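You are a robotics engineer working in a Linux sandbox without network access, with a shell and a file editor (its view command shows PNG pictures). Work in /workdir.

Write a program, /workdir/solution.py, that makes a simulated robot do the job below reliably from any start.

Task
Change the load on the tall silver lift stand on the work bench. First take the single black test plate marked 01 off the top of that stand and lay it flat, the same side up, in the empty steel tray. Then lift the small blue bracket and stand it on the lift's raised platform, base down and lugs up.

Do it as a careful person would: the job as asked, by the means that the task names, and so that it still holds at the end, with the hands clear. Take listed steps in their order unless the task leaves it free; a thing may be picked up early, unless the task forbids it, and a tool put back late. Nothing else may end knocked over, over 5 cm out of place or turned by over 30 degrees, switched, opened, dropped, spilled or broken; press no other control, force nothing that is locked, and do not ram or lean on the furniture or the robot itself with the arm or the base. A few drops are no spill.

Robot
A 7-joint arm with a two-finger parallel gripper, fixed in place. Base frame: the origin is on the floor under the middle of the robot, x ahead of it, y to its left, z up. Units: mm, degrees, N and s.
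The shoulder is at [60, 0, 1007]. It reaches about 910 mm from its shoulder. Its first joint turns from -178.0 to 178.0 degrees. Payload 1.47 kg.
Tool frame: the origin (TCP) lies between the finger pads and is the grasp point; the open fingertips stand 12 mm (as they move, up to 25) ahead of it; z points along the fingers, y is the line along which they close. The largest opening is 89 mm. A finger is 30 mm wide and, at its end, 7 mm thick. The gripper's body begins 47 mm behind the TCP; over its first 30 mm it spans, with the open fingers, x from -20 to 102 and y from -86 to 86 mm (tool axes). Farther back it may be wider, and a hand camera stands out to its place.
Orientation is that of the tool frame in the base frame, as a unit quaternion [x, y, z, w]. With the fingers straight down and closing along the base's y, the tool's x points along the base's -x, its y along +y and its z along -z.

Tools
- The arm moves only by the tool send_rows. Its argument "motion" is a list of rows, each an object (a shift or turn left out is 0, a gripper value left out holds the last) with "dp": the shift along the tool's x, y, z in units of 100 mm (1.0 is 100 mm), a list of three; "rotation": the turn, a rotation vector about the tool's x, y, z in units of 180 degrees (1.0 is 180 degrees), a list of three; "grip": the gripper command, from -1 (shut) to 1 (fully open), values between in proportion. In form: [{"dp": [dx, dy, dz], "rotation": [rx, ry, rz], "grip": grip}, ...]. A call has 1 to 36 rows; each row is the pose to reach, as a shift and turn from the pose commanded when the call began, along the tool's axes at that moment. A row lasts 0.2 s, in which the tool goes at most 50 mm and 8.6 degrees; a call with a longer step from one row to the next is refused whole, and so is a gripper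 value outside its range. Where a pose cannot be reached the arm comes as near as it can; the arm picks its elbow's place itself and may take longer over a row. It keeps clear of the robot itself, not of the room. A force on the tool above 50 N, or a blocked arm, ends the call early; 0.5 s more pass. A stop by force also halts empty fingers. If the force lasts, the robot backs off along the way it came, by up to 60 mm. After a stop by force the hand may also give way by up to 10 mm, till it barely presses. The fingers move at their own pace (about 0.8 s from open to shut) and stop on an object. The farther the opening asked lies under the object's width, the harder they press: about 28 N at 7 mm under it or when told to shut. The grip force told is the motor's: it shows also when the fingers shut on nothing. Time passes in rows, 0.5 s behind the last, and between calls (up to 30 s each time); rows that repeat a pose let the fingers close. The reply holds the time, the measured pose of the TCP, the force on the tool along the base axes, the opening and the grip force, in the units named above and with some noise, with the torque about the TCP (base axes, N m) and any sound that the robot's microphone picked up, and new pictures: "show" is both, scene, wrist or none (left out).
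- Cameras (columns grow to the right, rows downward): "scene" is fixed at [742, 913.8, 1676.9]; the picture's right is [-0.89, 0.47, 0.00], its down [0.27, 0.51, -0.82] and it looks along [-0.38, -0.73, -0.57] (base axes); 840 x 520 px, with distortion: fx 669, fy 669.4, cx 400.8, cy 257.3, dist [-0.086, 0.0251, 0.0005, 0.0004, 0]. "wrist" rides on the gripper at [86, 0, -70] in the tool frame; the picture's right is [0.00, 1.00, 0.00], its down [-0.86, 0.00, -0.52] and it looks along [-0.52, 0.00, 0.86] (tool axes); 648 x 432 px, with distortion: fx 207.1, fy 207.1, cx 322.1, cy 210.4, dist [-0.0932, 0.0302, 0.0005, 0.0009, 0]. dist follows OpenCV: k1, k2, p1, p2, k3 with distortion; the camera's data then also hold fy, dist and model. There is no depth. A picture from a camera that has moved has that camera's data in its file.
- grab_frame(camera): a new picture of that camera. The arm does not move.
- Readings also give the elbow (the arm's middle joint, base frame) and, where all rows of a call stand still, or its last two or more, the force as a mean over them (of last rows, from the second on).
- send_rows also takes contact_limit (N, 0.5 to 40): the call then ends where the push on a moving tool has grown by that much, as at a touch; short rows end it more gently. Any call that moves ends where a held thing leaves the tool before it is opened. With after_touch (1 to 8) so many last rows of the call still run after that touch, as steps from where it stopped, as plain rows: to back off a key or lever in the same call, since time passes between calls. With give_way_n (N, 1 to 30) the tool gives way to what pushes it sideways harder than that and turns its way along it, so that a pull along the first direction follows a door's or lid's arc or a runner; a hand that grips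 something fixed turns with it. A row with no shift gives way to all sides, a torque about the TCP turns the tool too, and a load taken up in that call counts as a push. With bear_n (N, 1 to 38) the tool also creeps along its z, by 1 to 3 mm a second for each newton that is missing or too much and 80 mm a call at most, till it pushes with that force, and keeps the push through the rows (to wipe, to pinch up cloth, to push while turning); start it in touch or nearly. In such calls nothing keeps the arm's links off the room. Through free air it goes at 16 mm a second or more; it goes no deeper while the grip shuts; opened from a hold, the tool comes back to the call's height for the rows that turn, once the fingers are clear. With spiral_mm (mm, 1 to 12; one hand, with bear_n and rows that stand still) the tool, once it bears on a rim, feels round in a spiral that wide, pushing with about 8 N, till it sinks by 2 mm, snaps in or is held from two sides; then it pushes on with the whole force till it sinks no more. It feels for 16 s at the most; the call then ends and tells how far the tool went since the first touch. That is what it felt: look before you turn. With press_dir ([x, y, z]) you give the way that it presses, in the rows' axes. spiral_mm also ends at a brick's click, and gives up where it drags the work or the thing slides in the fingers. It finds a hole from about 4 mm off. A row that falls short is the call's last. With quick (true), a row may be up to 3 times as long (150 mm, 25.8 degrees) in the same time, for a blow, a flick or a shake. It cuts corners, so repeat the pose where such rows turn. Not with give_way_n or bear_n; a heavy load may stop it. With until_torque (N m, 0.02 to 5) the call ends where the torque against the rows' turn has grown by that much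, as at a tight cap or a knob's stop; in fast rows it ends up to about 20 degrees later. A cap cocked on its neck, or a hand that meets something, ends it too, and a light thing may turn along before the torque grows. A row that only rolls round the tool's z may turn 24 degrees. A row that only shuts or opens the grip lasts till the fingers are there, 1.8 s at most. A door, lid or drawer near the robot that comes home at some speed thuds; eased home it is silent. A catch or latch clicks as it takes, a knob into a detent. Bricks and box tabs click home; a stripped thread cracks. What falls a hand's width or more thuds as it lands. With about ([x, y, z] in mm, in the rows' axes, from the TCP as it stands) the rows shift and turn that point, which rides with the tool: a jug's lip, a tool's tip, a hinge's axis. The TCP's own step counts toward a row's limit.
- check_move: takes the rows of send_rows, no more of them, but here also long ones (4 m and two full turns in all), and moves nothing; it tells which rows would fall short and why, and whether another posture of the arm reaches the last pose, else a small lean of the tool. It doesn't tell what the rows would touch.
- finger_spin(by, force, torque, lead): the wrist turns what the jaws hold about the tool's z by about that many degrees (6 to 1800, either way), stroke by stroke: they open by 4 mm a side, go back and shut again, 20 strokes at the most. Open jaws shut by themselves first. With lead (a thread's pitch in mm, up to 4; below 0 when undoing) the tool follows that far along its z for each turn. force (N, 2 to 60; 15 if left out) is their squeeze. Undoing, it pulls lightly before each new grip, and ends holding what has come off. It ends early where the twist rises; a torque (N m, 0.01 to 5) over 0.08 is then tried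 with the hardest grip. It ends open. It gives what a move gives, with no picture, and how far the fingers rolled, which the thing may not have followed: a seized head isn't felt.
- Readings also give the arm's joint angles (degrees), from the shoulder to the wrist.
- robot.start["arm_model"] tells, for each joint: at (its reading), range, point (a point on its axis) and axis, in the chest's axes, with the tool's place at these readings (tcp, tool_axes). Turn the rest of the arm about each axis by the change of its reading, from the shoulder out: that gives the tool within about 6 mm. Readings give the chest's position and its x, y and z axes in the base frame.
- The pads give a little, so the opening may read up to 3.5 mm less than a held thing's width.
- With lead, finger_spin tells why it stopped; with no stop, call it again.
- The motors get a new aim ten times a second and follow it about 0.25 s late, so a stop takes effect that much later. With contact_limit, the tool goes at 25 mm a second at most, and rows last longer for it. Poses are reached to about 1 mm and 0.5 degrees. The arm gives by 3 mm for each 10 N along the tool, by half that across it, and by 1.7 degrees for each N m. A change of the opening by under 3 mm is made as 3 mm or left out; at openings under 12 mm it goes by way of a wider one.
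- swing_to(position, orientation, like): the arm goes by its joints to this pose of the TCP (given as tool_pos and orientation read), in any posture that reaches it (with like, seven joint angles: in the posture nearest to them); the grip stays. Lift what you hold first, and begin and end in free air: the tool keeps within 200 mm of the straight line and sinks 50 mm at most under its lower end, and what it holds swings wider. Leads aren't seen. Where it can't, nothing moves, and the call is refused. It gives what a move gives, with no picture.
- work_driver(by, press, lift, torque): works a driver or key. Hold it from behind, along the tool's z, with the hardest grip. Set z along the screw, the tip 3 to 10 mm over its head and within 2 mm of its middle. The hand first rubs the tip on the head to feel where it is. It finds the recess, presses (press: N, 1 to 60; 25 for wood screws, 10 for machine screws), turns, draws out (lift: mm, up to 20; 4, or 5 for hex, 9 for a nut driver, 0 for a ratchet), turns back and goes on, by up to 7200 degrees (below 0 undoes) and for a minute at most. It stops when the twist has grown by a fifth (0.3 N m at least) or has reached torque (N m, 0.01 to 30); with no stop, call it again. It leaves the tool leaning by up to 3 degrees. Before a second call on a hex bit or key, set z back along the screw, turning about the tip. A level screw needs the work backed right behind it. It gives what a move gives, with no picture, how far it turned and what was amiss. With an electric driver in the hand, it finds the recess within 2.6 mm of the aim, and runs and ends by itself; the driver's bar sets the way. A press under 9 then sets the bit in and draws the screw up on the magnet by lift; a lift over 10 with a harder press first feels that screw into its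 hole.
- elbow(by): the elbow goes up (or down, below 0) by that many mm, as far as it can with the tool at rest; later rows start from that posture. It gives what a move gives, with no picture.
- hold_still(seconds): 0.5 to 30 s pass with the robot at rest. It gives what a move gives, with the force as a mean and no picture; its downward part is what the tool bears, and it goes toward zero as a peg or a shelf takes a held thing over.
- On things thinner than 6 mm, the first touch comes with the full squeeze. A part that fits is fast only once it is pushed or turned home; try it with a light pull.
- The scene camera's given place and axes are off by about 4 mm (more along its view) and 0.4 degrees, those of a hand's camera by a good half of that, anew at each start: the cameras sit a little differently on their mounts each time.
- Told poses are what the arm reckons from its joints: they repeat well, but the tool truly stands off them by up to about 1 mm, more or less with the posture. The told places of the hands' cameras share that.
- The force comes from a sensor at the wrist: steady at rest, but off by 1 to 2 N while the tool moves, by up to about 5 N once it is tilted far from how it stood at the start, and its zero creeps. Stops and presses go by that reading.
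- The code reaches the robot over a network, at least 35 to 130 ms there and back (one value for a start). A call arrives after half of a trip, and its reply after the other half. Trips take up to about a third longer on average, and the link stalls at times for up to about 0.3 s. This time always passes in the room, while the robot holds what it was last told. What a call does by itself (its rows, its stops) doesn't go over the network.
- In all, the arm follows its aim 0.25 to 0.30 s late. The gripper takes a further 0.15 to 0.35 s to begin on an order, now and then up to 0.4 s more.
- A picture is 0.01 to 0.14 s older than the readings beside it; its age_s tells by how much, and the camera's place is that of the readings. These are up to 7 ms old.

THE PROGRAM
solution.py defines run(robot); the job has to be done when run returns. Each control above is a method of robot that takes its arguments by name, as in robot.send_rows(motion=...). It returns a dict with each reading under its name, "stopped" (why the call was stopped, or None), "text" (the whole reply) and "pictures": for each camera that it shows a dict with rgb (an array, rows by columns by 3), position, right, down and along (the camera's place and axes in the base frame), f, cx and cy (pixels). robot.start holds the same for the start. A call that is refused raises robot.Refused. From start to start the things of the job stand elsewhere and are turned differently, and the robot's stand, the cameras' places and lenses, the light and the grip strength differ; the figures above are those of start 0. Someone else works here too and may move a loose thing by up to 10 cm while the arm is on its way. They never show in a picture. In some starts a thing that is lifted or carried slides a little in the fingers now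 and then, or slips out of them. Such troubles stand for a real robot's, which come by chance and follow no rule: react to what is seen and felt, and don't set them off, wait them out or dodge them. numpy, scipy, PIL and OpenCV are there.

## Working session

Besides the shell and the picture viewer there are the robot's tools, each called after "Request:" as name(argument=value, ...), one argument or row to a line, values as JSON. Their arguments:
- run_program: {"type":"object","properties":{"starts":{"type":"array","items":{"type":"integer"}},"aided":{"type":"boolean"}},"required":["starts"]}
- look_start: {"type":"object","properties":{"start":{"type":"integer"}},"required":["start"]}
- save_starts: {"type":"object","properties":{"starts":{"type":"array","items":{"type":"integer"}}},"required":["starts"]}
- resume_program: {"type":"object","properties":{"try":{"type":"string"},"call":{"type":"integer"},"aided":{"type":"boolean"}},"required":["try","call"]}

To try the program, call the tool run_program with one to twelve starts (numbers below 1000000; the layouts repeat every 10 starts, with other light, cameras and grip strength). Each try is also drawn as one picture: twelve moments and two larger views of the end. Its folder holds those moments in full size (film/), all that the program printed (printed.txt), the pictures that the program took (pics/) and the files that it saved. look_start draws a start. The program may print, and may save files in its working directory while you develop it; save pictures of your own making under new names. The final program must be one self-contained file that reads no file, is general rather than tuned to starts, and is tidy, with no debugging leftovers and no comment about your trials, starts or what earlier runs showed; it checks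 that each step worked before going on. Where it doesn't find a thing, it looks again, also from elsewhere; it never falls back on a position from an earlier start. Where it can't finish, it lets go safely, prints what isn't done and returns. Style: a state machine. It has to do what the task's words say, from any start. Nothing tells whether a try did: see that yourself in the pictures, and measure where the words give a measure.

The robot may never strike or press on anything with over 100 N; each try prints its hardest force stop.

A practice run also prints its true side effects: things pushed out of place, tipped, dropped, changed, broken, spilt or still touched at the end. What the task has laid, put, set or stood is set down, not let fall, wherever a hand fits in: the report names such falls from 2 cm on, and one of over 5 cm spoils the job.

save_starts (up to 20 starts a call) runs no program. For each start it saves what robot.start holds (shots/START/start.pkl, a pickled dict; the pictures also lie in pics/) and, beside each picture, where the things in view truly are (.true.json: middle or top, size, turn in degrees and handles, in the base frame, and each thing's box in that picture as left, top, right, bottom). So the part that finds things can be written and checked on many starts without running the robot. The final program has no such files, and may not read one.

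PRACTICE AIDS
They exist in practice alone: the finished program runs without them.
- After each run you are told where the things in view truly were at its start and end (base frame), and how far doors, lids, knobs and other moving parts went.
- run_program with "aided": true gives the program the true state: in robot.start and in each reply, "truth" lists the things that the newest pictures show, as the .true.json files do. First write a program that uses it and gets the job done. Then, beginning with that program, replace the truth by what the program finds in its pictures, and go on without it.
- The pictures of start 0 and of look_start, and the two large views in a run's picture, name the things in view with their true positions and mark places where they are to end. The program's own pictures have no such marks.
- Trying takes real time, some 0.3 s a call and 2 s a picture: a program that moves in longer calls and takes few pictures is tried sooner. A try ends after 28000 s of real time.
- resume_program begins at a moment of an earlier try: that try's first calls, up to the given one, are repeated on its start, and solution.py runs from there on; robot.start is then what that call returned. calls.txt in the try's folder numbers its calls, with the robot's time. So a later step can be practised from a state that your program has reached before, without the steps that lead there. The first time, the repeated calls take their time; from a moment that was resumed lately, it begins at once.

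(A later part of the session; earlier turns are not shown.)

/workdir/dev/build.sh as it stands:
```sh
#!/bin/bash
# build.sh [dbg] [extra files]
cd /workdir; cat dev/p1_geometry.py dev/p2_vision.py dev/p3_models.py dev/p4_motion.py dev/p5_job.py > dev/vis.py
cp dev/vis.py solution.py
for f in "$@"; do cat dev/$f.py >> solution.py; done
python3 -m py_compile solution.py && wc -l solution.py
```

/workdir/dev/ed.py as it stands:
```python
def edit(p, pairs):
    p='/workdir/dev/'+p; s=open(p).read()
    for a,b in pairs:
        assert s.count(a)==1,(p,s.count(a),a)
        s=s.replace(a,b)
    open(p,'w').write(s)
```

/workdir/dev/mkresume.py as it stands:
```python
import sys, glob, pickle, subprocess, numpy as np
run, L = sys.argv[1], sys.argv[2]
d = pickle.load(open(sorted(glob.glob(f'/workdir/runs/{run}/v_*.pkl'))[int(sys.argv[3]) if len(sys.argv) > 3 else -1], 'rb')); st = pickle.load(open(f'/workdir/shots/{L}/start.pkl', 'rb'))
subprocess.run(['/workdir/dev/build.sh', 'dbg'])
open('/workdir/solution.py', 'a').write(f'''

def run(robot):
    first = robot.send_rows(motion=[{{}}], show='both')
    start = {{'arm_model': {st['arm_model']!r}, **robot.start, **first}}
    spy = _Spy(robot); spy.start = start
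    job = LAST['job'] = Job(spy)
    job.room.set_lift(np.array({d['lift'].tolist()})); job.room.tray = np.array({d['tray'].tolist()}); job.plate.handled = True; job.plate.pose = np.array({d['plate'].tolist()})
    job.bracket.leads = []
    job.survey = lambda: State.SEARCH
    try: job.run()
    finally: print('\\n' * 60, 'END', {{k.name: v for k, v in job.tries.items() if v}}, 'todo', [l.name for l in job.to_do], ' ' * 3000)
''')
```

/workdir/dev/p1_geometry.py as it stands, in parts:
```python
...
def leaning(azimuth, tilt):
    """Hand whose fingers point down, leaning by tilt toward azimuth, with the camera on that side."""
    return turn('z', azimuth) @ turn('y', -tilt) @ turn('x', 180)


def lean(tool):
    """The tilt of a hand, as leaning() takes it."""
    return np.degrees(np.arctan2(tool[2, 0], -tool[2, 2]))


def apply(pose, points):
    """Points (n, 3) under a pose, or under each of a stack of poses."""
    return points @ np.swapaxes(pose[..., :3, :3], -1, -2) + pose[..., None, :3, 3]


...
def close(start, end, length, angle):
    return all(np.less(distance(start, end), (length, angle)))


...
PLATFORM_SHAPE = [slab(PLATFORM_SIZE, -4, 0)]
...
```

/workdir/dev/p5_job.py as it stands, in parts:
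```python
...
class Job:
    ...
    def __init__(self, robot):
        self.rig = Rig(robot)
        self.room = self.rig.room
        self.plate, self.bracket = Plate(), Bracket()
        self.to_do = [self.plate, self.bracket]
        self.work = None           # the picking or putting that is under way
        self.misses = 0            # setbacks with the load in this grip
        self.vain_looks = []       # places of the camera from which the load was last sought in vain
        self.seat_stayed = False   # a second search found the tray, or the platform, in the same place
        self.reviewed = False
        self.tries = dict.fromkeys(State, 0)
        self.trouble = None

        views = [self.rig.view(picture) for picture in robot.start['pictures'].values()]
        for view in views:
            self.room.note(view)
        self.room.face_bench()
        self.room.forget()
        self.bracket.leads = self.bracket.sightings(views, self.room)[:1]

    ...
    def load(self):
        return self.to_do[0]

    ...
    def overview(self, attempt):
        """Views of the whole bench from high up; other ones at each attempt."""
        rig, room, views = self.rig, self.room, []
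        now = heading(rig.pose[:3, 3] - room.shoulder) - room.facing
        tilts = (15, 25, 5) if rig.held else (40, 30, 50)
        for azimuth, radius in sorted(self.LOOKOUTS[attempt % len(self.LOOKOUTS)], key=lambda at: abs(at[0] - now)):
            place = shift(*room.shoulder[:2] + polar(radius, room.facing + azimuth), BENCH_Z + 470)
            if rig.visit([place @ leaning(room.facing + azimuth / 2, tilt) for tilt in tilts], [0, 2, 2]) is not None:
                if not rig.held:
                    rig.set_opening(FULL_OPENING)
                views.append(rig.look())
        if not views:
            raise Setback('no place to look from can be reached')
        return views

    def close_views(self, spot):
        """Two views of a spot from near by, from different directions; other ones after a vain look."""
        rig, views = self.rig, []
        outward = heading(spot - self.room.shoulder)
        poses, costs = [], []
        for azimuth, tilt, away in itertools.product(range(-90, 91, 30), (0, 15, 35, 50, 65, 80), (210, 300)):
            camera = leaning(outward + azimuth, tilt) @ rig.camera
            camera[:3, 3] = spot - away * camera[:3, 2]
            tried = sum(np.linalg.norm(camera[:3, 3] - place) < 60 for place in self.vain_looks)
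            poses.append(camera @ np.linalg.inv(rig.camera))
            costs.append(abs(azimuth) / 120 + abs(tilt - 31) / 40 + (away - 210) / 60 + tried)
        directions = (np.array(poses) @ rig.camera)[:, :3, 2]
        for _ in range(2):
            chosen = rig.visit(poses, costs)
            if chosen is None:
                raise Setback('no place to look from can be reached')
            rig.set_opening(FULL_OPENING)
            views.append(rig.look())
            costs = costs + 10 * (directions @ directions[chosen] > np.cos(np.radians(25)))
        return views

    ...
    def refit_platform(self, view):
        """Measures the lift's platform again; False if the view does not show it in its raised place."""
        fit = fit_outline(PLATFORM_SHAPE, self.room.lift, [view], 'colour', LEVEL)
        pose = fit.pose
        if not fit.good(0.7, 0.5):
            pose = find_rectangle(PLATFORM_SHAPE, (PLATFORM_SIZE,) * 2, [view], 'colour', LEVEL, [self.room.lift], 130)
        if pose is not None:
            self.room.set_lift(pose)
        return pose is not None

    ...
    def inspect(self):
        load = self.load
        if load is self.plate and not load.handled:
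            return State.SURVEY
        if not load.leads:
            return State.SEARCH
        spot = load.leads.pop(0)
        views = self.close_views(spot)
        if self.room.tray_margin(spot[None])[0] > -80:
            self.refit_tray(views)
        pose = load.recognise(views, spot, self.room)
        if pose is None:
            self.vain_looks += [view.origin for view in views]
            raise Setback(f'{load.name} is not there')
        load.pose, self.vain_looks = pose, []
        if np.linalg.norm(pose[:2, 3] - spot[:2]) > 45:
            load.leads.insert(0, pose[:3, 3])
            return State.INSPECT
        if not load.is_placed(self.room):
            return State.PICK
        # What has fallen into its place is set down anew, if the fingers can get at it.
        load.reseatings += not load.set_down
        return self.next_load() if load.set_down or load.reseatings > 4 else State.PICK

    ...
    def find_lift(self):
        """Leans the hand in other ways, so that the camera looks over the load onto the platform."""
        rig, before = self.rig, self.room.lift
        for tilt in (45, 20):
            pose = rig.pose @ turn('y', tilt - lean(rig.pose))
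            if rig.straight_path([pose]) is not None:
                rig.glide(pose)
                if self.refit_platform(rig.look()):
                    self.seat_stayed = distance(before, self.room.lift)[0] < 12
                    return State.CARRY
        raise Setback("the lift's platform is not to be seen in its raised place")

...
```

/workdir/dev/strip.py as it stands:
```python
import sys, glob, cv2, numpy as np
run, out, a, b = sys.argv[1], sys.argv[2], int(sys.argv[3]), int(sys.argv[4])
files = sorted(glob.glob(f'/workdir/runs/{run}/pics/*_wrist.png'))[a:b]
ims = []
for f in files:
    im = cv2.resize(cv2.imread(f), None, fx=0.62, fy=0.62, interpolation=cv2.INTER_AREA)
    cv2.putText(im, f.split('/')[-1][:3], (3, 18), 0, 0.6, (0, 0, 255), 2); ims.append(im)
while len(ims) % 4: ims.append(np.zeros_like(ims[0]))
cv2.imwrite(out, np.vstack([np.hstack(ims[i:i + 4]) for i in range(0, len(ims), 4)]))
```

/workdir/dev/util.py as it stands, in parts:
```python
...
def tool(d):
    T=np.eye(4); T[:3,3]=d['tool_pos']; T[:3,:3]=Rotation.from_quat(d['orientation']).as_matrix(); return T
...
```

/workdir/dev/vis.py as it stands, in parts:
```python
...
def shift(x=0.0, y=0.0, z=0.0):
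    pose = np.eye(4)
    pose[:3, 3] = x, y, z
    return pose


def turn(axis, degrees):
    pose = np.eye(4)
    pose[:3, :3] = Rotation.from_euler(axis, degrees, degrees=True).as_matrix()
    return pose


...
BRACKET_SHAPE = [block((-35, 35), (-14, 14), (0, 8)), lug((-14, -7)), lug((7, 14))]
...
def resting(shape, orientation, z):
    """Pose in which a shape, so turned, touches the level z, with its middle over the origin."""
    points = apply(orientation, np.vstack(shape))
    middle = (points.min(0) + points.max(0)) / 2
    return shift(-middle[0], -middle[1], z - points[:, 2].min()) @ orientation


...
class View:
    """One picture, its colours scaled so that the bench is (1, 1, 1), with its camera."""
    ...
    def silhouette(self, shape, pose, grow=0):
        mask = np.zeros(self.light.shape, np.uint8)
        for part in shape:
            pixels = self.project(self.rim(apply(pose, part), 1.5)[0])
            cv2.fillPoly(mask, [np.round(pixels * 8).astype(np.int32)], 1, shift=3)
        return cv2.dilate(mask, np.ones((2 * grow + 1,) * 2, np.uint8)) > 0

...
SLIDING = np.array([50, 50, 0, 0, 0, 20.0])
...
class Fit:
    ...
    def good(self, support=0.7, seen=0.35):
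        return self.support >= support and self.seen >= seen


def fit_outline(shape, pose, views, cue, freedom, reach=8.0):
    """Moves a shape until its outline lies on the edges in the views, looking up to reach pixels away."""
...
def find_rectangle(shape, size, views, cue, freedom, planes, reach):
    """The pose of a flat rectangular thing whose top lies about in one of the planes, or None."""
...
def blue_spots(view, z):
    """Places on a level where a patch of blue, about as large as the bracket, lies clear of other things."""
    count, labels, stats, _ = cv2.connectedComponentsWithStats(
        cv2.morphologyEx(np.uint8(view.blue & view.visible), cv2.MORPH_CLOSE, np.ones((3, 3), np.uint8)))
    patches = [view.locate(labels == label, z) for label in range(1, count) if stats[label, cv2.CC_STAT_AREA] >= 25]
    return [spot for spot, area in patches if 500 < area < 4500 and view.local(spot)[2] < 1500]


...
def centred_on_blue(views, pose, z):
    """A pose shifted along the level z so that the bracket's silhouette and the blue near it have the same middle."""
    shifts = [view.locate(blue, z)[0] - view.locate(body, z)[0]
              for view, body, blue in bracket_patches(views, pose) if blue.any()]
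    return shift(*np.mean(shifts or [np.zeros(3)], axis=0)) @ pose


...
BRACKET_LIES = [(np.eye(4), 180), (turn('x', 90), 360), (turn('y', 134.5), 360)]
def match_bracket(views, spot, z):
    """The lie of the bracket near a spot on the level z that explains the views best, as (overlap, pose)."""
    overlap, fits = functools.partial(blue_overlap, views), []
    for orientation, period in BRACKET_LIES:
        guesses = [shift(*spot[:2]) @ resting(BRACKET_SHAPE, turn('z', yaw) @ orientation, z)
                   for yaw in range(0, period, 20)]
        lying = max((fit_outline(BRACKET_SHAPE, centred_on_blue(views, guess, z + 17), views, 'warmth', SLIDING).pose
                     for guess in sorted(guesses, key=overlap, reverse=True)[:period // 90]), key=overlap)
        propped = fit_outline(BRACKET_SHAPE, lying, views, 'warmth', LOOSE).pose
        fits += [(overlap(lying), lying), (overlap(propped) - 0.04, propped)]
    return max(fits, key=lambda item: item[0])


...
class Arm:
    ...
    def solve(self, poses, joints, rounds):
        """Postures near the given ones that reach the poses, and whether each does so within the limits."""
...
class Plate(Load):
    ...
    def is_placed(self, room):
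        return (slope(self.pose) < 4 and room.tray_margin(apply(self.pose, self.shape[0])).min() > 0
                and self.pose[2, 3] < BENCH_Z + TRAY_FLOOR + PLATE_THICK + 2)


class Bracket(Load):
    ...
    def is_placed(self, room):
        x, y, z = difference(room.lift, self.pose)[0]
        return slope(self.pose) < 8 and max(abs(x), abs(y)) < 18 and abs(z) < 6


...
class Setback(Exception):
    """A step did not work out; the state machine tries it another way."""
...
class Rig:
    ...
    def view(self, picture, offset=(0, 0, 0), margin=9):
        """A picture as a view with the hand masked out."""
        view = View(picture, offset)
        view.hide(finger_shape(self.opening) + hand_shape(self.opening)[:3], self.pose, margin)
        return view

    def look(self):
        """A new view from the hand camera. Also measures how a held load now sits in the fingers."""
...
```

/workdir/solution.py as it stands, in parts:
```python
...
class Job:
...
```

```bash
cd /workdir && grep -vE '^\s*$|^    (send_|swing|hold_|check:)|genexpr|measure_hold|^   tray|^    view [0-9]+ $' runs/054_start152/printed.txt | cut -c1-190
```

```text
>> search
      fit refit_tray yellow support 1.00 seen 1.00 moved [2.2 0. ]
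>> inspect
      match_bracket 0.64 [347.4  46.  914. ] yaw 92.6 slope 90.0
<< inspect cpu 1.1 the blue bracket [347.4  46.  914. ] yaw 92.6 slope 90.0 TRUE [361.0, 45.0, 914.0] 137.0 tilt 90 [900.0, 928.0]
>> pick
   PLAN pick az 3 tilt -35 width 32 at [ 0.  16.  37.2] cost 5.54 J [  7.   1.  -0.  94.   3. 120.   4.]
      fit refit_load warmth support 0.36 seen 1.00 moved [0.7 9.4]
<< refit_load cpu 0.1 the blue bracket [347.4  46.  914. ] yaw 92.6 slope 90.0 TRUE [361.0, 45.0, 914.0] 137.0 tilt 90 [900.0, 928.0]
<< pick cpu 1.3 the blue bracket [347.4  46.  914. ] yaw 92.6 slope 90.0 TRUE [361.0, 45.0, 914.0] 137.0 tilt 90 [900.0, 928.0]
PICK: the blue bracket is not where it was
>> inspect
      match_bracket 0.62 [347.7  47.  914. ] yaw 85.0 slope 90.0
<< inspect cpu 1.0 the blue bracket [347.7  47.  914. ] yaw 85.0 slope 90.0 TRUE [361.0, 45.0, 914.0] 137.0 tilt 90 [900.0, 928.0]
>> pick
   PLAN pick az -5 tilt -35 width 70 at [ 0.  11.  11.7] cost 6.12 J [  5.  -4.  -1. 100.   6. 119.  10.]
      fit refit_load warmth support 0.35 seen 1.00 moved [2.5 2.5]
<< refit_load cpu 0.1 the blue bracket [347.7  47.  914. ] yaw 85.0 slope 90.0 TRUE [361.0, 45.0, 914.0] 137.0 tilt 90 [900.0, 928.0]
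<< pick cpu 1.2 the blue bracket [347.7  47.  914. ] yaw 85.0 slope 90.0 TRUE [361.0, 45.0, 914.0] 137.0 tilt 90 [900.0, 928.0]
PICK: the blue bracket is not where it was
>> inspect
      match_bracket 0.63 [348.3  49.5 914. ] yaw 85.4 slope 90.0
<< inspect cpu 1.0 the blue bracket [348.3  49.5 914. ] yaw 85.4 slope 90.0 TRUE [361.0, 45.0, 914.0] 137.0 tilt 90 [900.0, 928.0]
>> pick
   PLAN pick az -5 tilt -35 width 32 at [ 0.  16.  37.2] cost 7.48 J [  3.   1.   1.  94.   6. 119.  10.]
      fit refit_load warmth support 0.33 seen 1.00 moved [4.8 5.3]
<< refit_load cpu 0.1 the blue bracket [348.3  49.5 914. ] yaw 85.4 slope 90.0 TRUE [361.0, 45.0, 914.0] 137.0 tilt 90 [900.0, 928.0]
<< pick cpu 1.0 the blue bracket [348.3  49.5 914. ] yaw 85.4 slope 90.0 TRUE [361.0, 45.0, 914.0] 137.0 tilt 90 [900.0, 928.0]
PICK: the blue bracket is not where it was
>> inspect
      match_bracket 0.61 [362.6  31.7 914. ] yaw 177.3 slope 90.0
<< inspect cpu 1.0 the blue bracket [362.6  31.7 914. ] yaw 177.3 slope 90.0 TRUE [361.0, 45.0, 914.0] 137.0 tilt 90 [900.0, 928.0]
>> pick
   PLAN pick az 87 tilt -35 width 32 at [ 0.  16.  37.2] cost 5.81 J [ 34. -19.   1. 117. -27. 103. -54.]
      fit refit_load warmth support 0.32 seen 1.00 moved [ 2.4 12.8]
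<< refit_load cpu 0.1 the blue bracket [362.6  31.7 914. ] yaw 177.3 slope 90.0 TRUE [361.0, 45.0, 914.0] 137.0 tilt 90 [900.0, 928.0]
<< pick cpu 1.4 the blue bracket [362.6  31.7 914. ] yaw 177.3 slope 90.0 TRUE [361.0, 45.0, 914.0] 137.0 tilt 90 [900.0, 928.0]
PICK: the blue bracket is not where it was
>> inspect
      match_bracket 0.63 [357.9  52.  930.6] yaw 138.9 slope 134.5
<< inspect cpu 1.1 the blue bracket [357.9  52.  930.6] yaw 138.9 slope 134.5 TRUE [361.0, 45.0, 914.0] 137.0 tilt 90 [900.0, 928.0]
>> pick
   PLAN pick az -41 tilt -35 width 28 at [-19.5   0.   19.6] cost 3.17 J [ -7.  -8.  -2. 105.  19. 112.  35.]
      fit refit_load warmth support 0.32 seen 1.00 moved [9.2 0.2]
<< refit_load cpu 0.1 the blue bracket [357.9  52.  930.6] yaw 138.9 slope 134.5 TRUE [361.0, 45.0, 914.0] 137.0 tilt 90 [900.0, 928.0]
<< pick cpu 1.2 the blue bracket [357.9  52.  930.6] yaw 138.9 slope 134.5 TRUE [361.0, 45.0, 914.0] 137.0 tilt 90 [900.0, 928.0]
PICK: the blue bracket is not where it was
>> inspect
      match_bracket 0.85 [373.8  58.2 914. ] yaw -43.1 slope 90.0
<< inspect cpu 1.0 the blue bracket [373.8  58.2 914. ] yaw -43.1 slope 90.0 TRUE [361.0, 45.0, 914.0] 137.0 tilt 90 [900.0, 928.0]
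>> pick
   PLAN pick az -133 tilt 0 width 32 at [ 0.  14.5 26. ] cost 5.85 J [ -5. -35.   8. 126.   5.  89. 135.]
      fit refit_load warmth support 0.91 seen 0.86 moved [1.2 0.1]
<< refit_load cpu 0.1 the blue bracket [374.5  59.1 914. ] yaw -43.2 slope 90.0 TRUE [361.0, 45.0, 914.0] 137.0 tilt 90 [900.0, 928.0]
    view 021 held [375.   60.2 977. ] yaw -43.2 slope 89.6 change [[1.5, 0.0, -0.7], [0.0, -0.4, 0.0]] TRUE [360.0, 45.0, 978.0] 137.0 tilt 90 [964.0, 992.0]
<< pick cpu 1.6 the blue bracket [374.5  59.1 914. ] yaw -43.2 slope 90.0 TRUE [360.0, 45.0, 978.0] 137.0 tilt 90 [964.0, 992.0]
>> carry
   PLAN place final True [ 515.6  432.2 1240.5] az 45 tilt 89 cost 0.66 J [ 15. -27.  12. 139. -40. -31.  41.]
    view 022 held [ 439.6  355.  1254.3] yaw 135.1 slope 0.3 change [[0.3, 0.0, 0.2], [0.0, -0.3, -0.0]] TRUE [439.0, 355.0, 1276.0] -45.0 tilt 0 [1257.0, 1295.0]
      fit refit_platform colour support 1.00 seen 0.41 moved [3.9 0.2]
<< carry cpu 0.4 the blue bracket [374.5  59.1 914. ] yaw -43.2 slope 90.0 TRUE [439.0, 355.0, 1276.0] -45.0 tilt 0 [1257.0, 1295.0]
>> find_lift
<< find_lift cpu 0.0 the blue bracket [374.5  59.1 914. ] yaw -43.2 slope 90.0 TRUE [439.0, 355.0, 1276.0] -45.0 tilt 0 [1257.0, 1295.0]
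FIND_LIFT: the lift's platform is not to be seen in its raised place
>> carry
   PLAN place final True [ 515.8  432.3 1240.8] az 45 tilt 89 cost 2.71 J [ 16. -27.  11. 139. -41. -30.  42.]
    view 023 held [ 439.6  355.  1254.4] yaw 135.1 slope 0.6 change [[0.0, 0.0, 0.2], [0.0, -0.3, -0.0]] TRUE [439.0, 355.0, 1276.0] -45.0 tilt 0 [1257.0, 1295.0]
      fit refit_platform colour support 1.00 seen 0.42 moved [4.3 0.5]
<< carry cpu 0.3 the blue bracket [374.5  59.1 914. ] yaw -43.2 slope 90.0 TRUE [439.0, 355.0, 1276.0] -45.0 tilt 0 [1257.0, 1295.0]
>> find_lift
<< find_lift cpu 0.0 the blue bracket [374.5  59.1 914. ] yaw -43.2 slope 90.0 TRUE [439.0, 355.0, 1276.0] -45.0 tilt 0 [1257.0, 1295.0]
FIND_LIFT: the lift's platform is not to be seen in its raised place
>> carry
   PLAN place final True [ 515.9  432.5 1240.8] az 45 tilt 89 cost 4.71 J [ 16. -27.  11. 139. -42. -30.  43.]
    view 024 held [ 439.6  355.  1254.4] yaw 135.1 slope 0.7 change [[0.1, 0.0, 0.0], [0.0, -0.2, -0.0]] TRUE [439.0, 355.0, 1276.0] -45.0 tilt 0 [1257.0, 1295.0]
      fit refit_platform colour support 1.00 seen 0.42 moved [4.1 0.5]
<< carry cpu 0.3 the blue bracket [374.5  59.1 914. ] yaw -43.2 slope 90.0 TRUE [439.0, 355.0, 1276.0] -45.0 tilt 0 [1257.0, 1295.0]
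>> find_lift
<< find_lift cpu 0.0 the blue bracket [374.5  59.1 914. ] yaw -43.2 slope 90.0 TRUE [439.0, 355.0, 1276.0] -45.0 tilt 0 [1257.0, 1295.0]
FIND_LIFT: the lift's platform is not to be seen in its raised place
>> carry
   PLAN place final False [514.9  82.4 930. ] az 12 tilt -1 cost 2.27 J [10. -2. -0. 97.  0. 86. -2.]
    view 025 held [482.4  75.7 940.5] yaw 101.8 slope 86.8 change [[5.7, 0.0, -1.3], [-0.0, -3.3, -0.0]] TRUE [503.0, 80.0, 943.0] -78.0 tilt 85 [928.0, 959.0]
<< carry cpu 0.5 the blue bracket [374.5  59.1 914. ] yaw -43.2 slope 90.0 TRUE [509.0, 82.0, 946.0] -78.0 tilt 88 [931.0, 961.0]
>> lower
<< lower cpu 0.0 the blue bracket [487.6  76.5 914. ] yaw 102.1 slope 90.0 TRUE [509.0, 81.0, 914.0] -78.0 tilt 90 [900.0, 928.0]
>> inspect
      match_bracket 0.90 [490.6  77.6 914. ] yaw 102.3 slope 90.0
<< inspect cpu 1.1 the blue bracket [490.6  77.6 914. ] yaw 102.3 slope 90.0 TRUE [509.0, 81.0, 914.0] -78.0 tilt 90 [900.0, 928.0]
>> pick
   PLAN pick az 12 tilt 0 width 32 at [ 0.  14.5 26. ] cost 4.84 J [10. -3. -0. 98. -0. 85. -2.]
      fit refit_load warmth support 1.00 seen 0.88 moved [0.5 0.1]
<< refit_load cpu 0.1 the blue bracket [490.4  77.2 914. ] yaw 102.4 slope 90.0 TRUE [509.0, 81.0, 914.0] -78.0 tilt 90 [900.0, 928.0]
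<< pick cpu 1.4 the blue bracket [490.4  77.2 914. ] yaw 102.4 slope 90.0 TRUE [512.0, 86.0, 914.0] -83.0 tilt 90 [900.0, 928.0]
PICK: the blue bracket left the fingers
>> inspect
      match_bracket 0.89 [493.2  84.  914. ] yaw 96.5 slope 90.0
<< inspect cpu 1.0 the blue bracket [493.2  84.  914. ] yaw 96.5 slope 90.0 TRUE [512.0, 86.0, 914.0] -83.0 tilt 90 [900.0, 928.0]
>> pick
   PLAN pick az 7 tilt 0 width 32 at [ 0.  14.5 26. ] cost 4.85 J [11. -2. -0. 97. -0. 85.  4.]
      fit refit_load warmth support 0.96 seen 0.88 moved [0.1 0.4]
<< refit_load cpu 0.1 the blue bracket [493.3  84.  914. ] yaw 97.0 slope 90.0 TRUE [512.0, 86.0, 914.0] -83.0 tilt 90 [900.0, 928.0]
    view 032 held [490.9  83.5 976.1] yaw 97.5 slope 89.1 change [[2.4, -0.0, -1.4], [0.0, -0.9, -0.0]] TRUE [511.0, 87.0, 978.0] -83.0 tilt 90 [964.0, 992.0]
<< pick cpu 1.4 the blue bracket [493.3  84.  914. ] yaw 97.0 slope 90.0 TRUE [511.0, 87.0, 978.0] -83.0 tilt 90 [964.0, 992.0]
>> carry
   PLAN place final True [ 515.2  431.1 1241.7] az 45 tilt 89 cost 6.50 J [ 45. -27.  -5. 143. -11. -25.   8.]
<< carry cpu 0.2 the blue bracket [493.3  84.  914. ] yaw 97.0 slope 90.0 TRUE [371.0, -30.0, 920.0] 12.0 tilt 4 [900.0, 940.0]
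CARRY: the blue bracket left the fingers
>> inspect
      fit refit_tray yellow support 0.73 seen 0.77 moved [2.4 0.1]
<< inspect cpu 0.9 the blue bracket [493.3  84.  914. ] yaw 97.0 slope 90.0 TRUE [371.0, -31.0, 919.0] 13.0 tilt 0 [900.0, 938.0]
INSPECT: the blue bracket is not there
>> inspect
<< inspect cpu 0.0 the blue bracket [493.3  84.  914. ] yaw 97.0 slope 90.0 TRUE [371.0, -31.0, 919.0] 13.0 tilt 0 [900.0, 938.0]
>> search
      fit refit_tray yellow support 0.99 seen 1.00 moved [1.9 0.1]
<< search cpu 0.2 the blue bracket [493.3  84.  914. ] yaw 97.0 slope 90.0 TRUE [371.0, -31.0, 919.0] 13.0 tilt 0 [900.0, 938.0]
>> inspect
      match_bracket 0.89 [370.9 -31.2 900. ] yaw 12.9 slope 0.0
<< inspect cpu 1.0 the blue bracket [370.9 -31.2 900. ] yaw 12.9 slope 0.0 TRUE [371.0, -31.0, 919.0] 13.0 tilt 0 [900.0, 938.0]
>> pick
   PLAN pick az 13 tilt 30 width 28 at [-5.4  0.  32.3] cost 2.22 J [ 23. -64. -22. 148. -19.  64.  -2.]
      fit refit_load warmth support 0.95 seen 1.00 moved [0.1 0.1]
<< refit_load cpu 0.1 the blue bracket [371.  -31.2 900. ] yaw 13.0 slope 0.0 TRUE [371.0, -31.0, 919.0] 13.0 tilt 0 [900.0, 938.0]
    view 040 held [371.1 -31.2 935.9] yaw 13.4 slope 2.1 change [[16.4, -0.0, -22.6], [-0.0, -2.4, 0.0]] TRUE [372.0, -31.0, 957.0] 13.0 tilt 1 [937.0, 976.0]
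<< pick cpu 2.7 the blue bracket [371.  -31.2 900. ] yaw 13.0 slope 0.0 TRUE [372.0, -31.0, 957.0] 13.0 tilt 1 [937.0, 976.0]
>> lower
<< lower cpu 0.0 the blue bracket [371.  -31.2 900. ] yaw 13.0 slope 0.0 TRUE [373.0, -30.0, 919.0] 13.0 tilt 0 [900.0, 938.0]
>> inspect
      match_bracket 0.89 [372.8 -30.3 900. ] yaw 12.9 slope 0.0
<< inspect cpu 1.0 the blue bracket [372.8 -30.3 900. ] yaw 12.9 slope 0.0 TRUE [373.0, -30.0, 919.0] 13.0 tilt 0 [900.0, 938.0]
>> pick
   PLAN pick az 13 tilt 30 width 28 at [-5.4  0.  32.3] cost 2.21 J [ 23. -63. -22. 148. -19.  63.  -2.]
      fit refit_load warmth support 0.95 seen 1.00 moved [0.2 0.3]
<< refit_load cpu 0.1 the blue bracket [372.7 -30.4 900. ] yaw 13.1 slope 0.0 TRUE [373.0, -30.0, 919.0] 13.0 tilt 0 [900.0, 938.0]
    view 044 held [372.4 -29.9 937.2] yaw 13.1 slope 0.8 change [[14.8, 0.0, -24.3], [-0.0, -0.9, -0.0]] TRUE [373.0, -30.0, 956.0] 13.0 tilt 0 [937.0, 975.0]
<< pick cpu 2.7 the blue bracket [372.7 -30.4 900. ] yaw 13.1 slope 0.0 TRUE [373.0, -30.0, 956.0] 13.0 tilt 0 [937.0, 975.0]
>> lower
<< lower cpu 0.0 the blue bracket [372.7 -30.4 900. ] yaw 13.1 slope 0.0 TRUE [374.0, -30.0, 919.0] 13.0 tilt 0 [900.0, 938.0]
>> inspect
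      match_bracket 0.89 [374.1 -30.  900. ] yaw 13.4 slope 0.0
<< inspect cpu 1.0 the blue bracket [374.1 -30.  900. ] yaw 13.4 slope 0.0 TRUE [374.0, -30.0, 919.0] 13.0 tilt 0 [900.0, 938.0]
>> pick
   PLAN pick az 13 tilt 30 width 28 at [-5.4  0.  32.3] cost 2.20 J [ 24. -63. -23. 148. -19.  64.  -2.]
      fit refit_load warmth support 0.93 seen 1.00 moved [0. 0.]
<< refit_load cpu 0.1 the blue bracket [374.1 -30.  900. ] yaw 13.4 slope 0.0 TRUE [374.0, -30.0, 919.0] 13.0 tilt 0 [900.0, 938.0]
<< pick cpu 2.7 the blue bracket [374.1 -30.  900. ] yaw 13.4 slope 0.0 TRUE [371.0, -8.0, 919.0] 43.0 tilt 0 [900.0, 938.0]
PICK: the blue bracket left the fingers
>> inspect
      match_bracket 0.88 [370.3  -8.2 900. ] yaw 41.9 slope 0.0
<< inspect cpu 1.1 the blue bracket [370.3  -8.2 900. ] yaw 41.9 slope 0.0 TRUE [371.0, -8.0, 919.0] 43.0 tilt 0 [900.0, 938.0]
>> pick
   PLAN pick az 42 tilt 35 width 28 at [-6.2  0.  31.8] cost 1.84 J [-24. -51.  -1. 144.  33.  74. -72.]
      fit refit_load warmth support 1.00 seen 1.00 moved [0.2 0.6]
<< refit_load cpu 0.1 the blue bracket [370.5  -8.3 900. ] yaw 42.5 slope 0.0 TRUE [371.0, -8.0, 919.0] 43.0 tilt 0 [900.0, 938.0]
    view 051 held [370.1  -7.5 965.2] yaw 42.5 slope 0.1 change [[0.6, 0.0, -0.4], [0.0, 0.1, 0.0]] TRUE [371.0, -7.0, 985.0] 43.0 tilt 0 [966.0, 1004.0]
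<< pick cpu 3.2 the blue bracket [370.5  -8.3 900. ] yaw 42.5 slope 0.0 TRUE [371.0, -7.0, 985.0] 43.0 tilt 0 [966.0, 1004.0]
>> carry
   PLAN place final True [ 522.7  438.5 1245.1] az 45 tilt 35 cost 6.44 J [ 42. -13.   0.  92.   2.  66.  -3.]
    view 052 held [ 438.6  354.8 1251.4] yaw 45.0 slope 0.8 change [[2.4, 0.0, -3.3], [0.0, -1.0, -0.0]] TRUE [438.0, 354.0, 1271.0] 45.0 tilt 2 [1251.0, 1291.0]
      fit refit_platform colour support 0.98 seen 1.00 moved [2.1 0. ]
<< carry cpu 0.4 the blue bracket [370.5  -8.3 900. ] yaw 42.5 slope 0.0 TRUE [526.0, 443.0, 1266.0] 45.0 tilt 2 [1246.0, 1286.0]
>> lower
<< lower cpu 0.0 the blue bracket [ 525.9  442.4 1214. ] yaw 45.1 slope 0.0 TRUE [525.0, 442.0, 1231.0] 45.0 tilt 0 [1212.0, 1250.0]
>> check
      fit check warmth support 0.98 seen 1.00 moved [2.2 0.1]
<< check cpu 0.1 the blue bracket [ 525.5  441.4 1212.1] yaw 45.2 slope 0.0 TRUE [525.0, 442.0, 1231.0] 45.0 tilt 0 [1212.0, 1250.0]
>> review
      fit refit_tray yellow support 1.00 seen 1.00 moved [0.4 0.1]
      fit review colour support 1.00 seen 1.00 moved [0.4 0.6]
      fit review warmth support 0.92 seen 1.00 moved [0.7 0.4]
<< review cpu 0.2 the blue bracket [ 525.5  441.4 1212.1] yaw 45.2 slope 0.0 TRUE [525.0, 442.0, 1231.0] 45.0 tilt 0 [1212.0, 1250.0]
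 END {'SURVEY': 1, 'SEARCH': 2, 'INSPECT': 14, 'PICK': 12, 'CARRY': 6, 'FIND_LIFT': 3, 'LOWER': 4, 'CHECK': 1, 'REVIEW': 1} todo []                                                           
```

```bash
cd /workdir && cat dev/t_rec2.py; echo ------; cat dev/t_rec.py; echo -----; cat dev/pv.py; python3 dev/strip.py 054_start152 /tmp/s054.png 0 20; ls runs/054_start152 | head -20
```

```text
import sys; sys.path.insert(0,'/workdir/dev')
from util import *; import importlib, os
V=importlib.import_module(sys.argv[1])
st = pickle.load(open('/workdir/shots/0/start.pkl','rb'))
class R: start = st
job = V.Job(R); room = job.room
res=[]; _mb=V.match_bracket; last=[None]; cpu=[]
def mb(*a):
    t=time.process_time(); last[0]=_mb(*a); cpu.append(time.process_time()-t); return last[0]
V.match_bracket=mb
for run in sorted(glob.glob('/workdir/runs/01[34789]_*')+glob.glob('/workdir/runs/02[014-9]_*')+glob.glob('/workdir/runs/03*_*')):
    fs=sorted(glob.glob(run+'/v_*.pkl')); k=0; done=set()
    while k<len(fs)-1:
        d=pickle.load(open(fs[k],'rb'))
        if d['state']!=['inspect']: k+=1; continue
        (d1,v1),(d2,v2)=load_view(fs[k],V),load_view(fs[k+1],V); k+=2
        if d2['state']!=['inspect']: k-=1; continue
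        A=sum(np.eye(3)-np.outer(v.axes[2],v.axes[2]) for v in (v1,v2)); b=sum((np.eye(3)-np.outer(v.axes[2],v.axes[2]))@v.origin for v in (v1,v2)); spot=np.linalg.solve(A,b)
        t=d2['truth'].get('small blue bracket'); p=d2['truth'].get('black test plate')
        key=(tuple(np.round(spot/15)),tuple(t['centre']) if t else 0)
        if key in done or t is None or np.linalg.norm(spot-t['centre'])>130: continue
        done.add(key)
        room.set_lift(d2['lift']); room.tray=d2['tray']; last[0]=None
        job.bracket.recognise([v1,v2],spot,room)
        if last[0] is None: continue
        s,p=last[0]; c=V.apply(p,np.array([[0,0,19.]]))[0]
        err=np.linalg.norm(c-t['centre']); dt=abs(V.slope(p)-t['tilt'])
        res.append((s,err,dt,np.linalg.norm(spot-t['centre']),t['tilt'],os.path.basename(run),k-1))
ok=[r for r in res if r[1]<5 and r[2]<8]; bad=[r for r in res if r not in ok]
print(sys.argv[1],len(ok),'right; cpu %.2f; mean err %.2f; lowest'%(np.mean(cpu),np.mean([r[1] for r in ok]))); [print('  %.2f err %.1f dt %.1f off %.0f tilt %d %s %d'%r) for r in sorted(ok)[:5]]
print(len(bad),'wrong; highest'); [print('  %.2f err %.1f dt %.1f off %.0f tilt %d %s %d'%r) for r in sorted(bad)[::-1][:30]]
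------
import sys; sys.path.insert(0,'/workdir/dev')
from util import *; import vis as V, re, os
V.GREY=float(sys.argv[1])
st = pickle.load(open('/workdir/shots/0/start.pkl','rb'))
class R: start = st
job = V.Job(R); room = job.room
res=[]; _mb=V.match_bracket; last=[None]
def mb(*a):
    last[0]=_mb(*a); return last[0]
V.match_bracket=mb
for run in sorted(glob.glob('/workdir/runs/01[34789]_*')):
    fs=sorted(glob.glob(run+'/v_*.pkl')); k=0; done=set()
    while k<len(fs)-1:
        d=pickle.load(open(fs[k],'rb'))
        if d['state']!=['inspect']: k+=1; continue
        (d1,v1),(d2,v2)=load_view(fs[k],V),load_view(fs[k+1],V); k+=2
        if d2['state']!=['inspect']: k-=1; continue
        # point looked at
        A=sum(np.eye(3)-np.outer(v.axes[2],v.axes[2]) for v in (v1,v2)); b=sum((np.eye(3)-np.outer(v.axes[2],v.axes[2]))@v.origin for v in (v1,v2)); spot=np.linalg.solve(A,b)
        t=d2['truth'].get('small blue bracket')
        key=(tuple(np.round(spot/15)),tuple(t['centre']) if t else 0)
        if key in done or t is None: continue
        done.add(key)
        room.set_lift(d2['lift']); room.tray=d2['tray']; last[0]=None
        job.bracket.recognise([v1,v2],spot,room)
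        if last[0] is None: continue
        s,p=last[0]; c=V.apply(p,np.array([[0,0,19.]]))[0]
        err=np.linalg.norm(c-t['centre']); dt=abs(V.slope(p)-t['tilt'])
        res.append((s,err,dt,np.linalg.norm(spot-t['centre']),t['tilt'],os.path.basename(run),k-1))
ok=[r for r in res if r[1]<5 and r[2]<8]; bad=[r for r in res if r not in ok]
print('GREY',V.GREY,len(ok),'right; lowest'); [print('  %.2f err %.1f dt %.1f off %.0f tilt %d %s %d'%r) for r in sorted(ok)[:7]]
print(len(bad),'wrong; highest'); [print('  %.2f err %.1f dt %.1f off %.0f tilt %d %s %d'%r) for r in sorted(bad)[::-1][:14]]
-----
"""pv.py out cols scale pkl...: montage of saved views"""
import sys,pickle,cv2,numpy as np
out=sys.argv[1]; cols=int(sys.argv[2]); sc=float(sys.argv[3]); T=[]
for f in sys.argv[4:]:
    d=pickle.load(open(f,'rb')); i=np.ascontiguousarray(d['pic']['rgb'][...,::-1]); i=cv2.resize(i,(int(648*sc),int(432*sc)),interpolation=cv2.INTER_CUBIC if sc>1 else cv2.INTER_AREA)
    cv2.putText(i,f[-22:]+' '+'/'.join(d['state']),(4,14),0,0.42,(255,0,255),1); T.append(i)
while len(T)%cols: T.append(np.zeros_like(T[0]))
cv2.imwrite(out,np.vstack([np.hstack(T[k:k+cols]) for k in range(0,len(T),cols)]))
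calls.txt
film
film.png
pics
printed.txt
solution.py
v_001.pkl
v_002.pkl
v_003.pkl
v_004.pkl
v_005.pkl
v_006.pkl
v_007.pkl
v_008.pkl
v_009.pkl
v_010.pkl
v_011.pkl
v_012.pkl
v_013.pkl
v_014.pkl
```

View /tmp/s054.png

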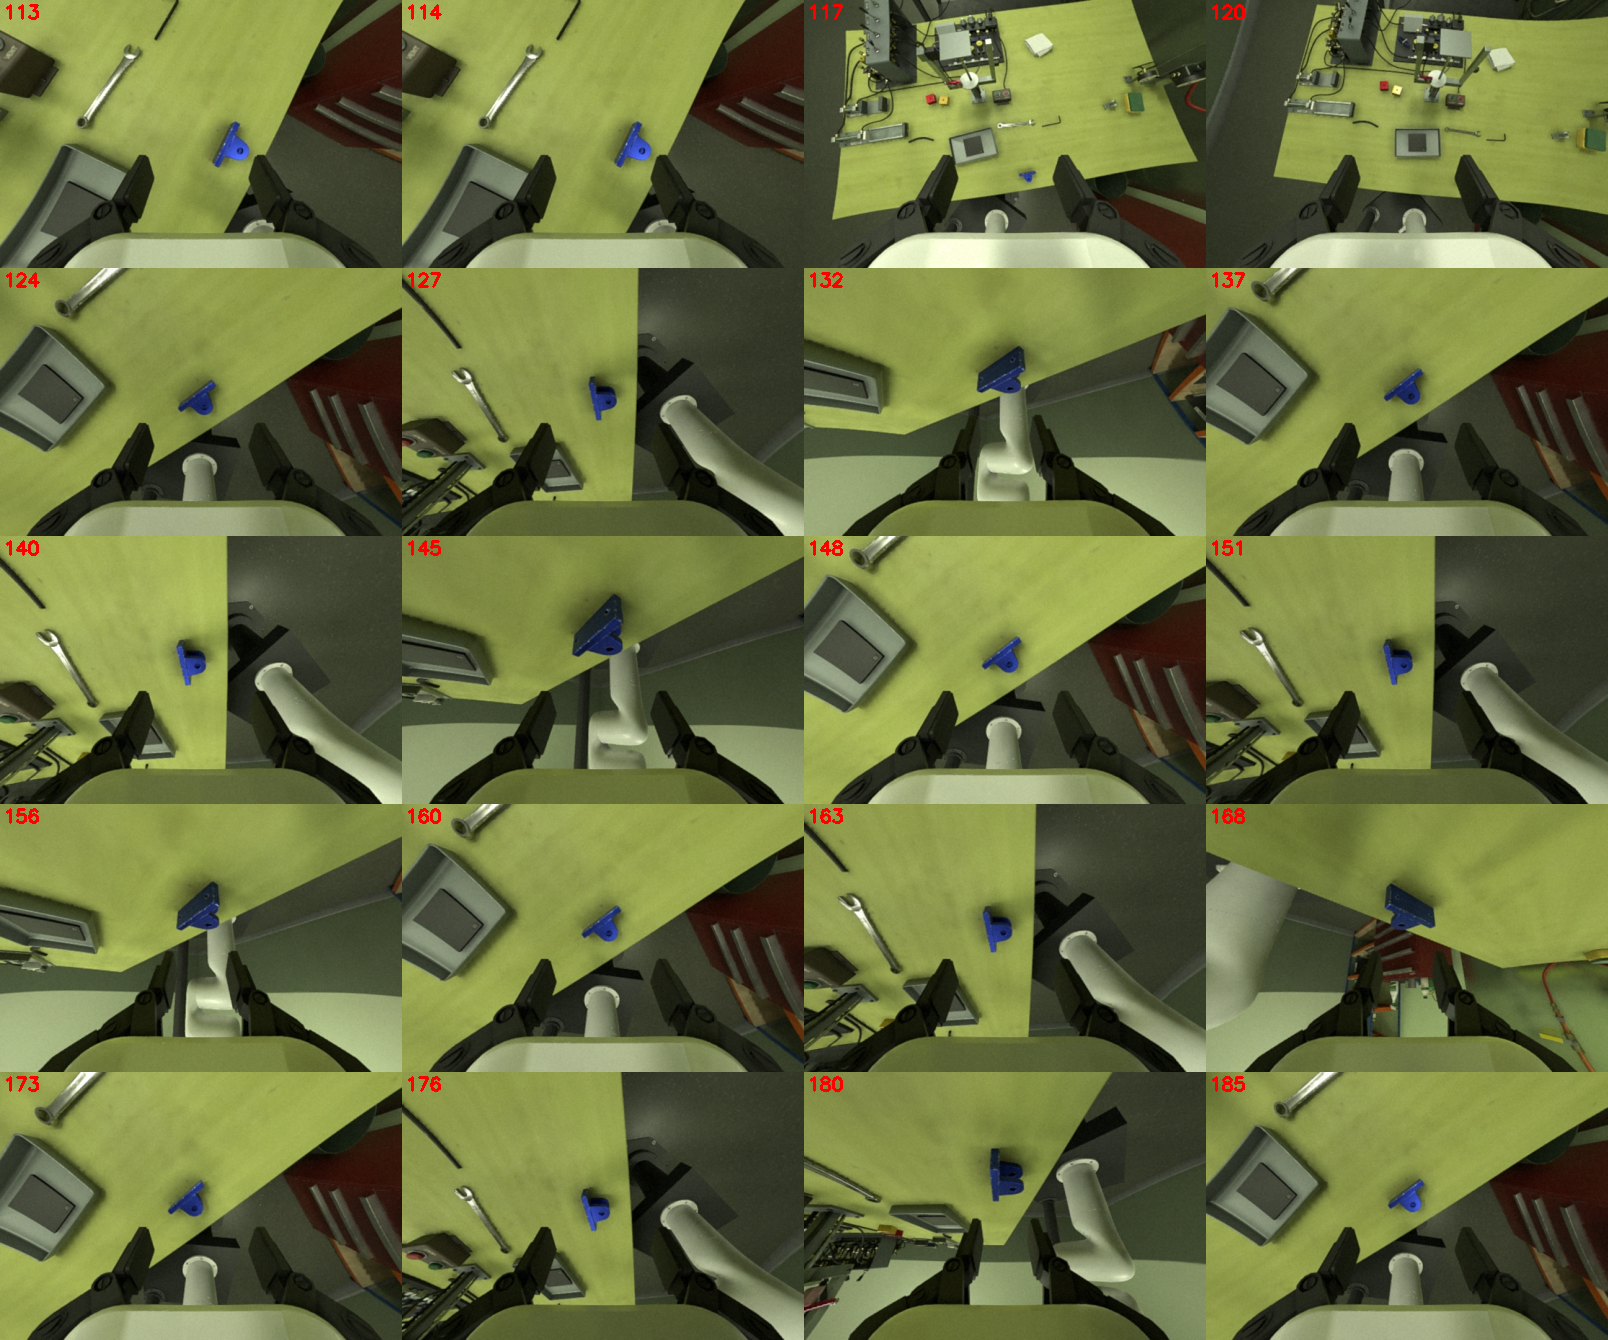

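```bash
cd /workdir/dev && sed -i "s#glob.glob('/workdir/runs/03\*_\*')#glob.glob('/workdir/runs/0[345]*_*')#" t_rec2.py && cp vis.py vis_old.py && cat > _e.py <<'EOF'
from ed import edit
edit('p2_vision.py', [('''        guesses = [shift(*spot[:2]) @ resting(BRACKET_SHAPE, turn('z', yaw) @ orientation, z)
                   for yaw in range(0, period, 20)]
        lying = max((fit_outline(BRACKET_SHAPE, centred_on_blue(views, guess, z + 17), views, 'warmth', SLIDING).pose
                     for guess in sorted(guesses, key=overlap, reverse=True)[:period // 90]), key=overlap)
''', '''        lies = [resting(BRACKET_SHAPE, turn('z', yaw) @ orientation, z) for yaw in range(0, period, 20)]
        guesses = [centred_on_blue(views, shift(*spot[:2]) @ lie, z + 17) for lie in lies]
        lying = max((fit_outline(BRACKET_SHAPE, guess, views, 'warmth', SLIDING).pose
                     for guess in sorted(guesses, key=overlap, reverse=True)[:period // 90]), key=overlap)
''')])
EOF
python3 _e.py; rm _e.py; ./build.sh; (python3 t_rec2.py vis_old > /tmp/old.txt 2>&1 &) ; timeout 570 python3 t_rec2.py vis > /tmp/new.txt 2>&1; cat /tmp/old.txt /tmp/new.txt
```

```text
1693 solution.py
vis_old 347 right; cpu 0.72; mean err 0.85; lowest
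  0.65 err 1.1 dt 0.5 off 5 tilt 135 019_start37 21
  0.65 err 1.3 dt 0.5 off 16 tilt 135 019_start37 17
  0.78 err 1.1 dt 0.5 off 100 tilt 135 028_start70 19
  0.79 err 1.7 dt 0.0 off 4 tilt 0 031_start78 11
  0.79 err 1.8 dt 0.0 off 4 tilt 0 030_start78 13
4 wrong; highest
  0.64 err 5.7 dt 0.0 off 6 tilt 90 054_start152 3
  0.63 err 8.1 dt 44.5 off 13 tilt 90 054_start152 15
  0.62 err 5.6 dt 0.0 off 15 tilt 90 054_start152 6
  0.29 err 44.5 dt 0.0 off 86 tilt 0 053_start153 11
vis 350 right; cpu 0.86; mean err 0.85; lowest
  0.65 err 1.1 dt 0.5 off 5 tilt 135 019_start37 21
  0.65 err 1.3 dt 0.5 off 16 tilt 135 019_start37 17
  0.78 err 1.1 dt 0.5 off 100 tilt 135 028_start70 19
  0.79 err 1.7 dt 0.0 off 4 tilt 0 031_start78 11
  0.79 err 1.8 dt 0.0 off 4 tilt 0 030_start78 13
1 wrong; highest
  0.29 err 44.5 dt 0.0 off 86 tilt 0 053_start153 11
```

```bash
cd /workdir/dev && cat > _e.py <<'EOF'
from ed import edit
edit('p1_geometry.py', [('''def lean(tool):
    """The tilt of a hand, as leaning() takes it."""
    return np.degrees(np.arctan2(tool[2, 0], -tool[2, 2]))


''', '')])
edit('p5_job.py', [
('''        self.vain_looks = []       # places of the camera from which the load was last sought in vain
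''', '''        self.looks = []            # places of the camera from which the load was sought since it was last held
'''),
('''from different directions; other ones after a vain look."""''', '''from different directions; other ones each time."""'''),
('''for place in self.vain_looks)''', '''for place in self.looks)'''),
('''            views.append(rig.look())
            costs = costs + 10 * (directions @ directions[chosen] > np.cos(np.radians(25)))
''', '''            views.append(rig.look())
            self.looks.append(views[-1].origin)
            costs = costs + 10 * (directions @ directions[chosen] > np.cos(np.radians(25)))
'''),
('''            self.vain_looks += [view.origin for view in views]
            raise Setback(f'{load.name} is not there')
        load.pose, self.vain_looks = pose, []
''', '''            raise Setback(f'{load.name} is not there')
        load.pose = pose
'''),
('''        self.misses = 0
        if load.is_placed(room):''', '''        self.misses, self.looks = 0, []
        if load.is_placed(room):'''),
('''        if not fit.good(0.7, 0.5):
            pose = find_rectangle(PLATFORM_SHAPE,''', '''        if not fit.good(0.7, 0.5):
            if fit.good(0.85, 0.3) and close(pose, self.room.lift, 6, 3):
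                return True        # it is partly hidden, but what shows of it is in place
            pose = find_rectangle(PLATFORM_SHAPE,'''),
('''        """Leans the hand in other ways, so that the camera looks over the load onto the platform."""
        rig, before = self.rig, self.room.lift
        for tilt in (45, 20):
            pose = rig.pose @ turn('y', tilt - lean(rig.pose))
''', '''        """Steps aside or back, so that the camera looks past the load onto the platform."""
        rig, gate, before = self.rig, self.rig.pose, self.room.lift
        for way in ((0, 110, 0), (0, -110, 0), (-80, 0, 0)):
            pose = shift(*before[:3, :3] @ way) @ gate
'''),
])
EOF
python3 _e.py; rm _e.py; ./build.sh; grep -n vain_looks p5_job.py sim.py
cat > t_syn.py <<'EOF'
import sys; sys.path.insert(0,'/workdir/dev')
from util import *; import importlib, cv2
V=importlib.import_module(sys.argv[1]); rng=np.random.default_rng(1)
pairs=[(3,4),(18,19),(26,27),(37,38)]
res={0:[],1:[],2:[]}
for n in range(150):
    a,b=pairs[n%4]
    ds=[pickle.load(open(f'/workdir/runs/054_start152/v_{k:03d}.pkl','rb')) for k in (a,b)]
    vs=[V.View(d['pic']) for d in ds]
    A=sum(np.eye(3)-np.outer(v.axes[2],v.axes[2]) for v in vs); bb=sum((np.eye(3)-np.outer(v.axes[2],v.axes[2]))@v.origin for v in vs); spot=np.linalg.solve(A,bb)
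    kind=[0,1,1,2,2][n%5]
    true=V.shift(*spot[:2]+rng.uniform(-30,30,2))@V.resting(V.BRACKET_SHAPE,V.turn('z',rng.uniform(0,360))@V.BRACKET_LIES[kind][0],900)
    views=[]
    for d,v in zip(ds,vs):
        m=V.View(d['pic'],rng.normal(0,1.0,3)).silhouette(V.BRACKET_SHAPE,true)
        m=cv2.GaussianBlur(np.float32(m),(0,0),0.8)[...,None]
        rgb=(1-m)*np.float32([150,163,76])+m*np.float32([30,45,130])+rng.normal(0,2,m.shape)
        views.append(V.View({**d['pic'],'rgb':rgb}))
    spots=[V.blue_spots(v,917)[0] for v in views]
    s,p=V.match_bracket(views,np.mean(spots,0),900)
    c=np.array([[0,0,19.]]); err=np.linalg.norm(V.apply(p,c)-V.apply(true,c)); dz=np.degrees(np.arccos(np.clip(p[:3,2]@true[:3,2],-1,1))); dx=np.degrees(np.arccos(min(1,abs(p[:3,0]@true[:3,0]))))
    res[kind].append((err<4 and dz<8 and dx<8,s))
for k,r in res.items(): print(sys.argv[1],'lie',k,sum(x[0] for x in r),'of',len(r),'wrong scores',sorted(round(float(x[1]),2) for x in r if not x[0]),'lowest right %.2f'%min(x[1] for x in r if x[0]))
EOF
(python3 t_syn.py vis_old > /tmp/old.txt 2>&1 &) ; timeout 560 python3 t_syn.py vis > /tmp/new.txt 2>&1; sleep 3; cat /tmp/old.txt /tmp/new.txt
```

```text
1690 solution.py
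vis_old lie 0 30 of 30 wrong scores [] lowest right 0.90
vis_old lie 1 56 of 60 wrong scores [0.72, 0.9, 0.91, 0.91] lowest right 0.87
vis_old lie 2 59 of 60 wrong scores [0.9] lowest right 0.88
vis lie 0 30 of 30 wrong scores [] lowest right 0.90
vis lie 1 57 of 60 wrong scores [0.9, 0.91, 0.91] lowest right 0.87
vis lie 2 59 of 60 wrong scores [0.9] lowest right 0.88
```

```bash
cd /workdir/dev && sed -i "s/^    res\[kind\].append/    if not (err<4 and dz<8 and dx<8): print(n,kind,'err %.1f dz %.1f dx %.1f slope %.1f score %.2f'%(err,dz,dx,V.slope(p),s))\n    res[kind].append/" t_syn.py && timeout 560 python3 t_syn.py vis
```

```text
86 1 err 4.4 dz 1.3 dx 0.1 slope 88.7 score 0.91
112 1 err 5.8 dz 0.7 dx 2.0 slope 89.4 score 0.90
119 2 err 4.6 dz 3.3 dx 2.4 slope 136.6 score 0.90
142 1 err 4.4 dz 0.3 dx 1.6 slope 90.3 score 0.91
vis lie 0 30 of 30 wrong scores [] lowest right 0.90
vis lie 1 57 of 60 wrong scores [0.9, 0.91, 0.91] lowest right 0.87
vis lie 2 59 of 60 wrong scores [0.9] lowest right 0.88
```

```bash
cd /workdir && cat > dev/x_hidden.py <<'EOF'


# practice only: the platform is never recognised from the gate
_rp = Job.refit_platform
Job.refit_platform = lambda self, view: 'find_lift' in LAST['state'] and _rp(self, view)
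EOF
python3 dev/mkresume.py 052_start152 2 && sed -i 's/    job.bracket.leads = \[\]/    job.bracket.leads = []; job.to_do.pop(0); job.plate.set_down = True/' solution.py
```

```text
1761 solution.py
```

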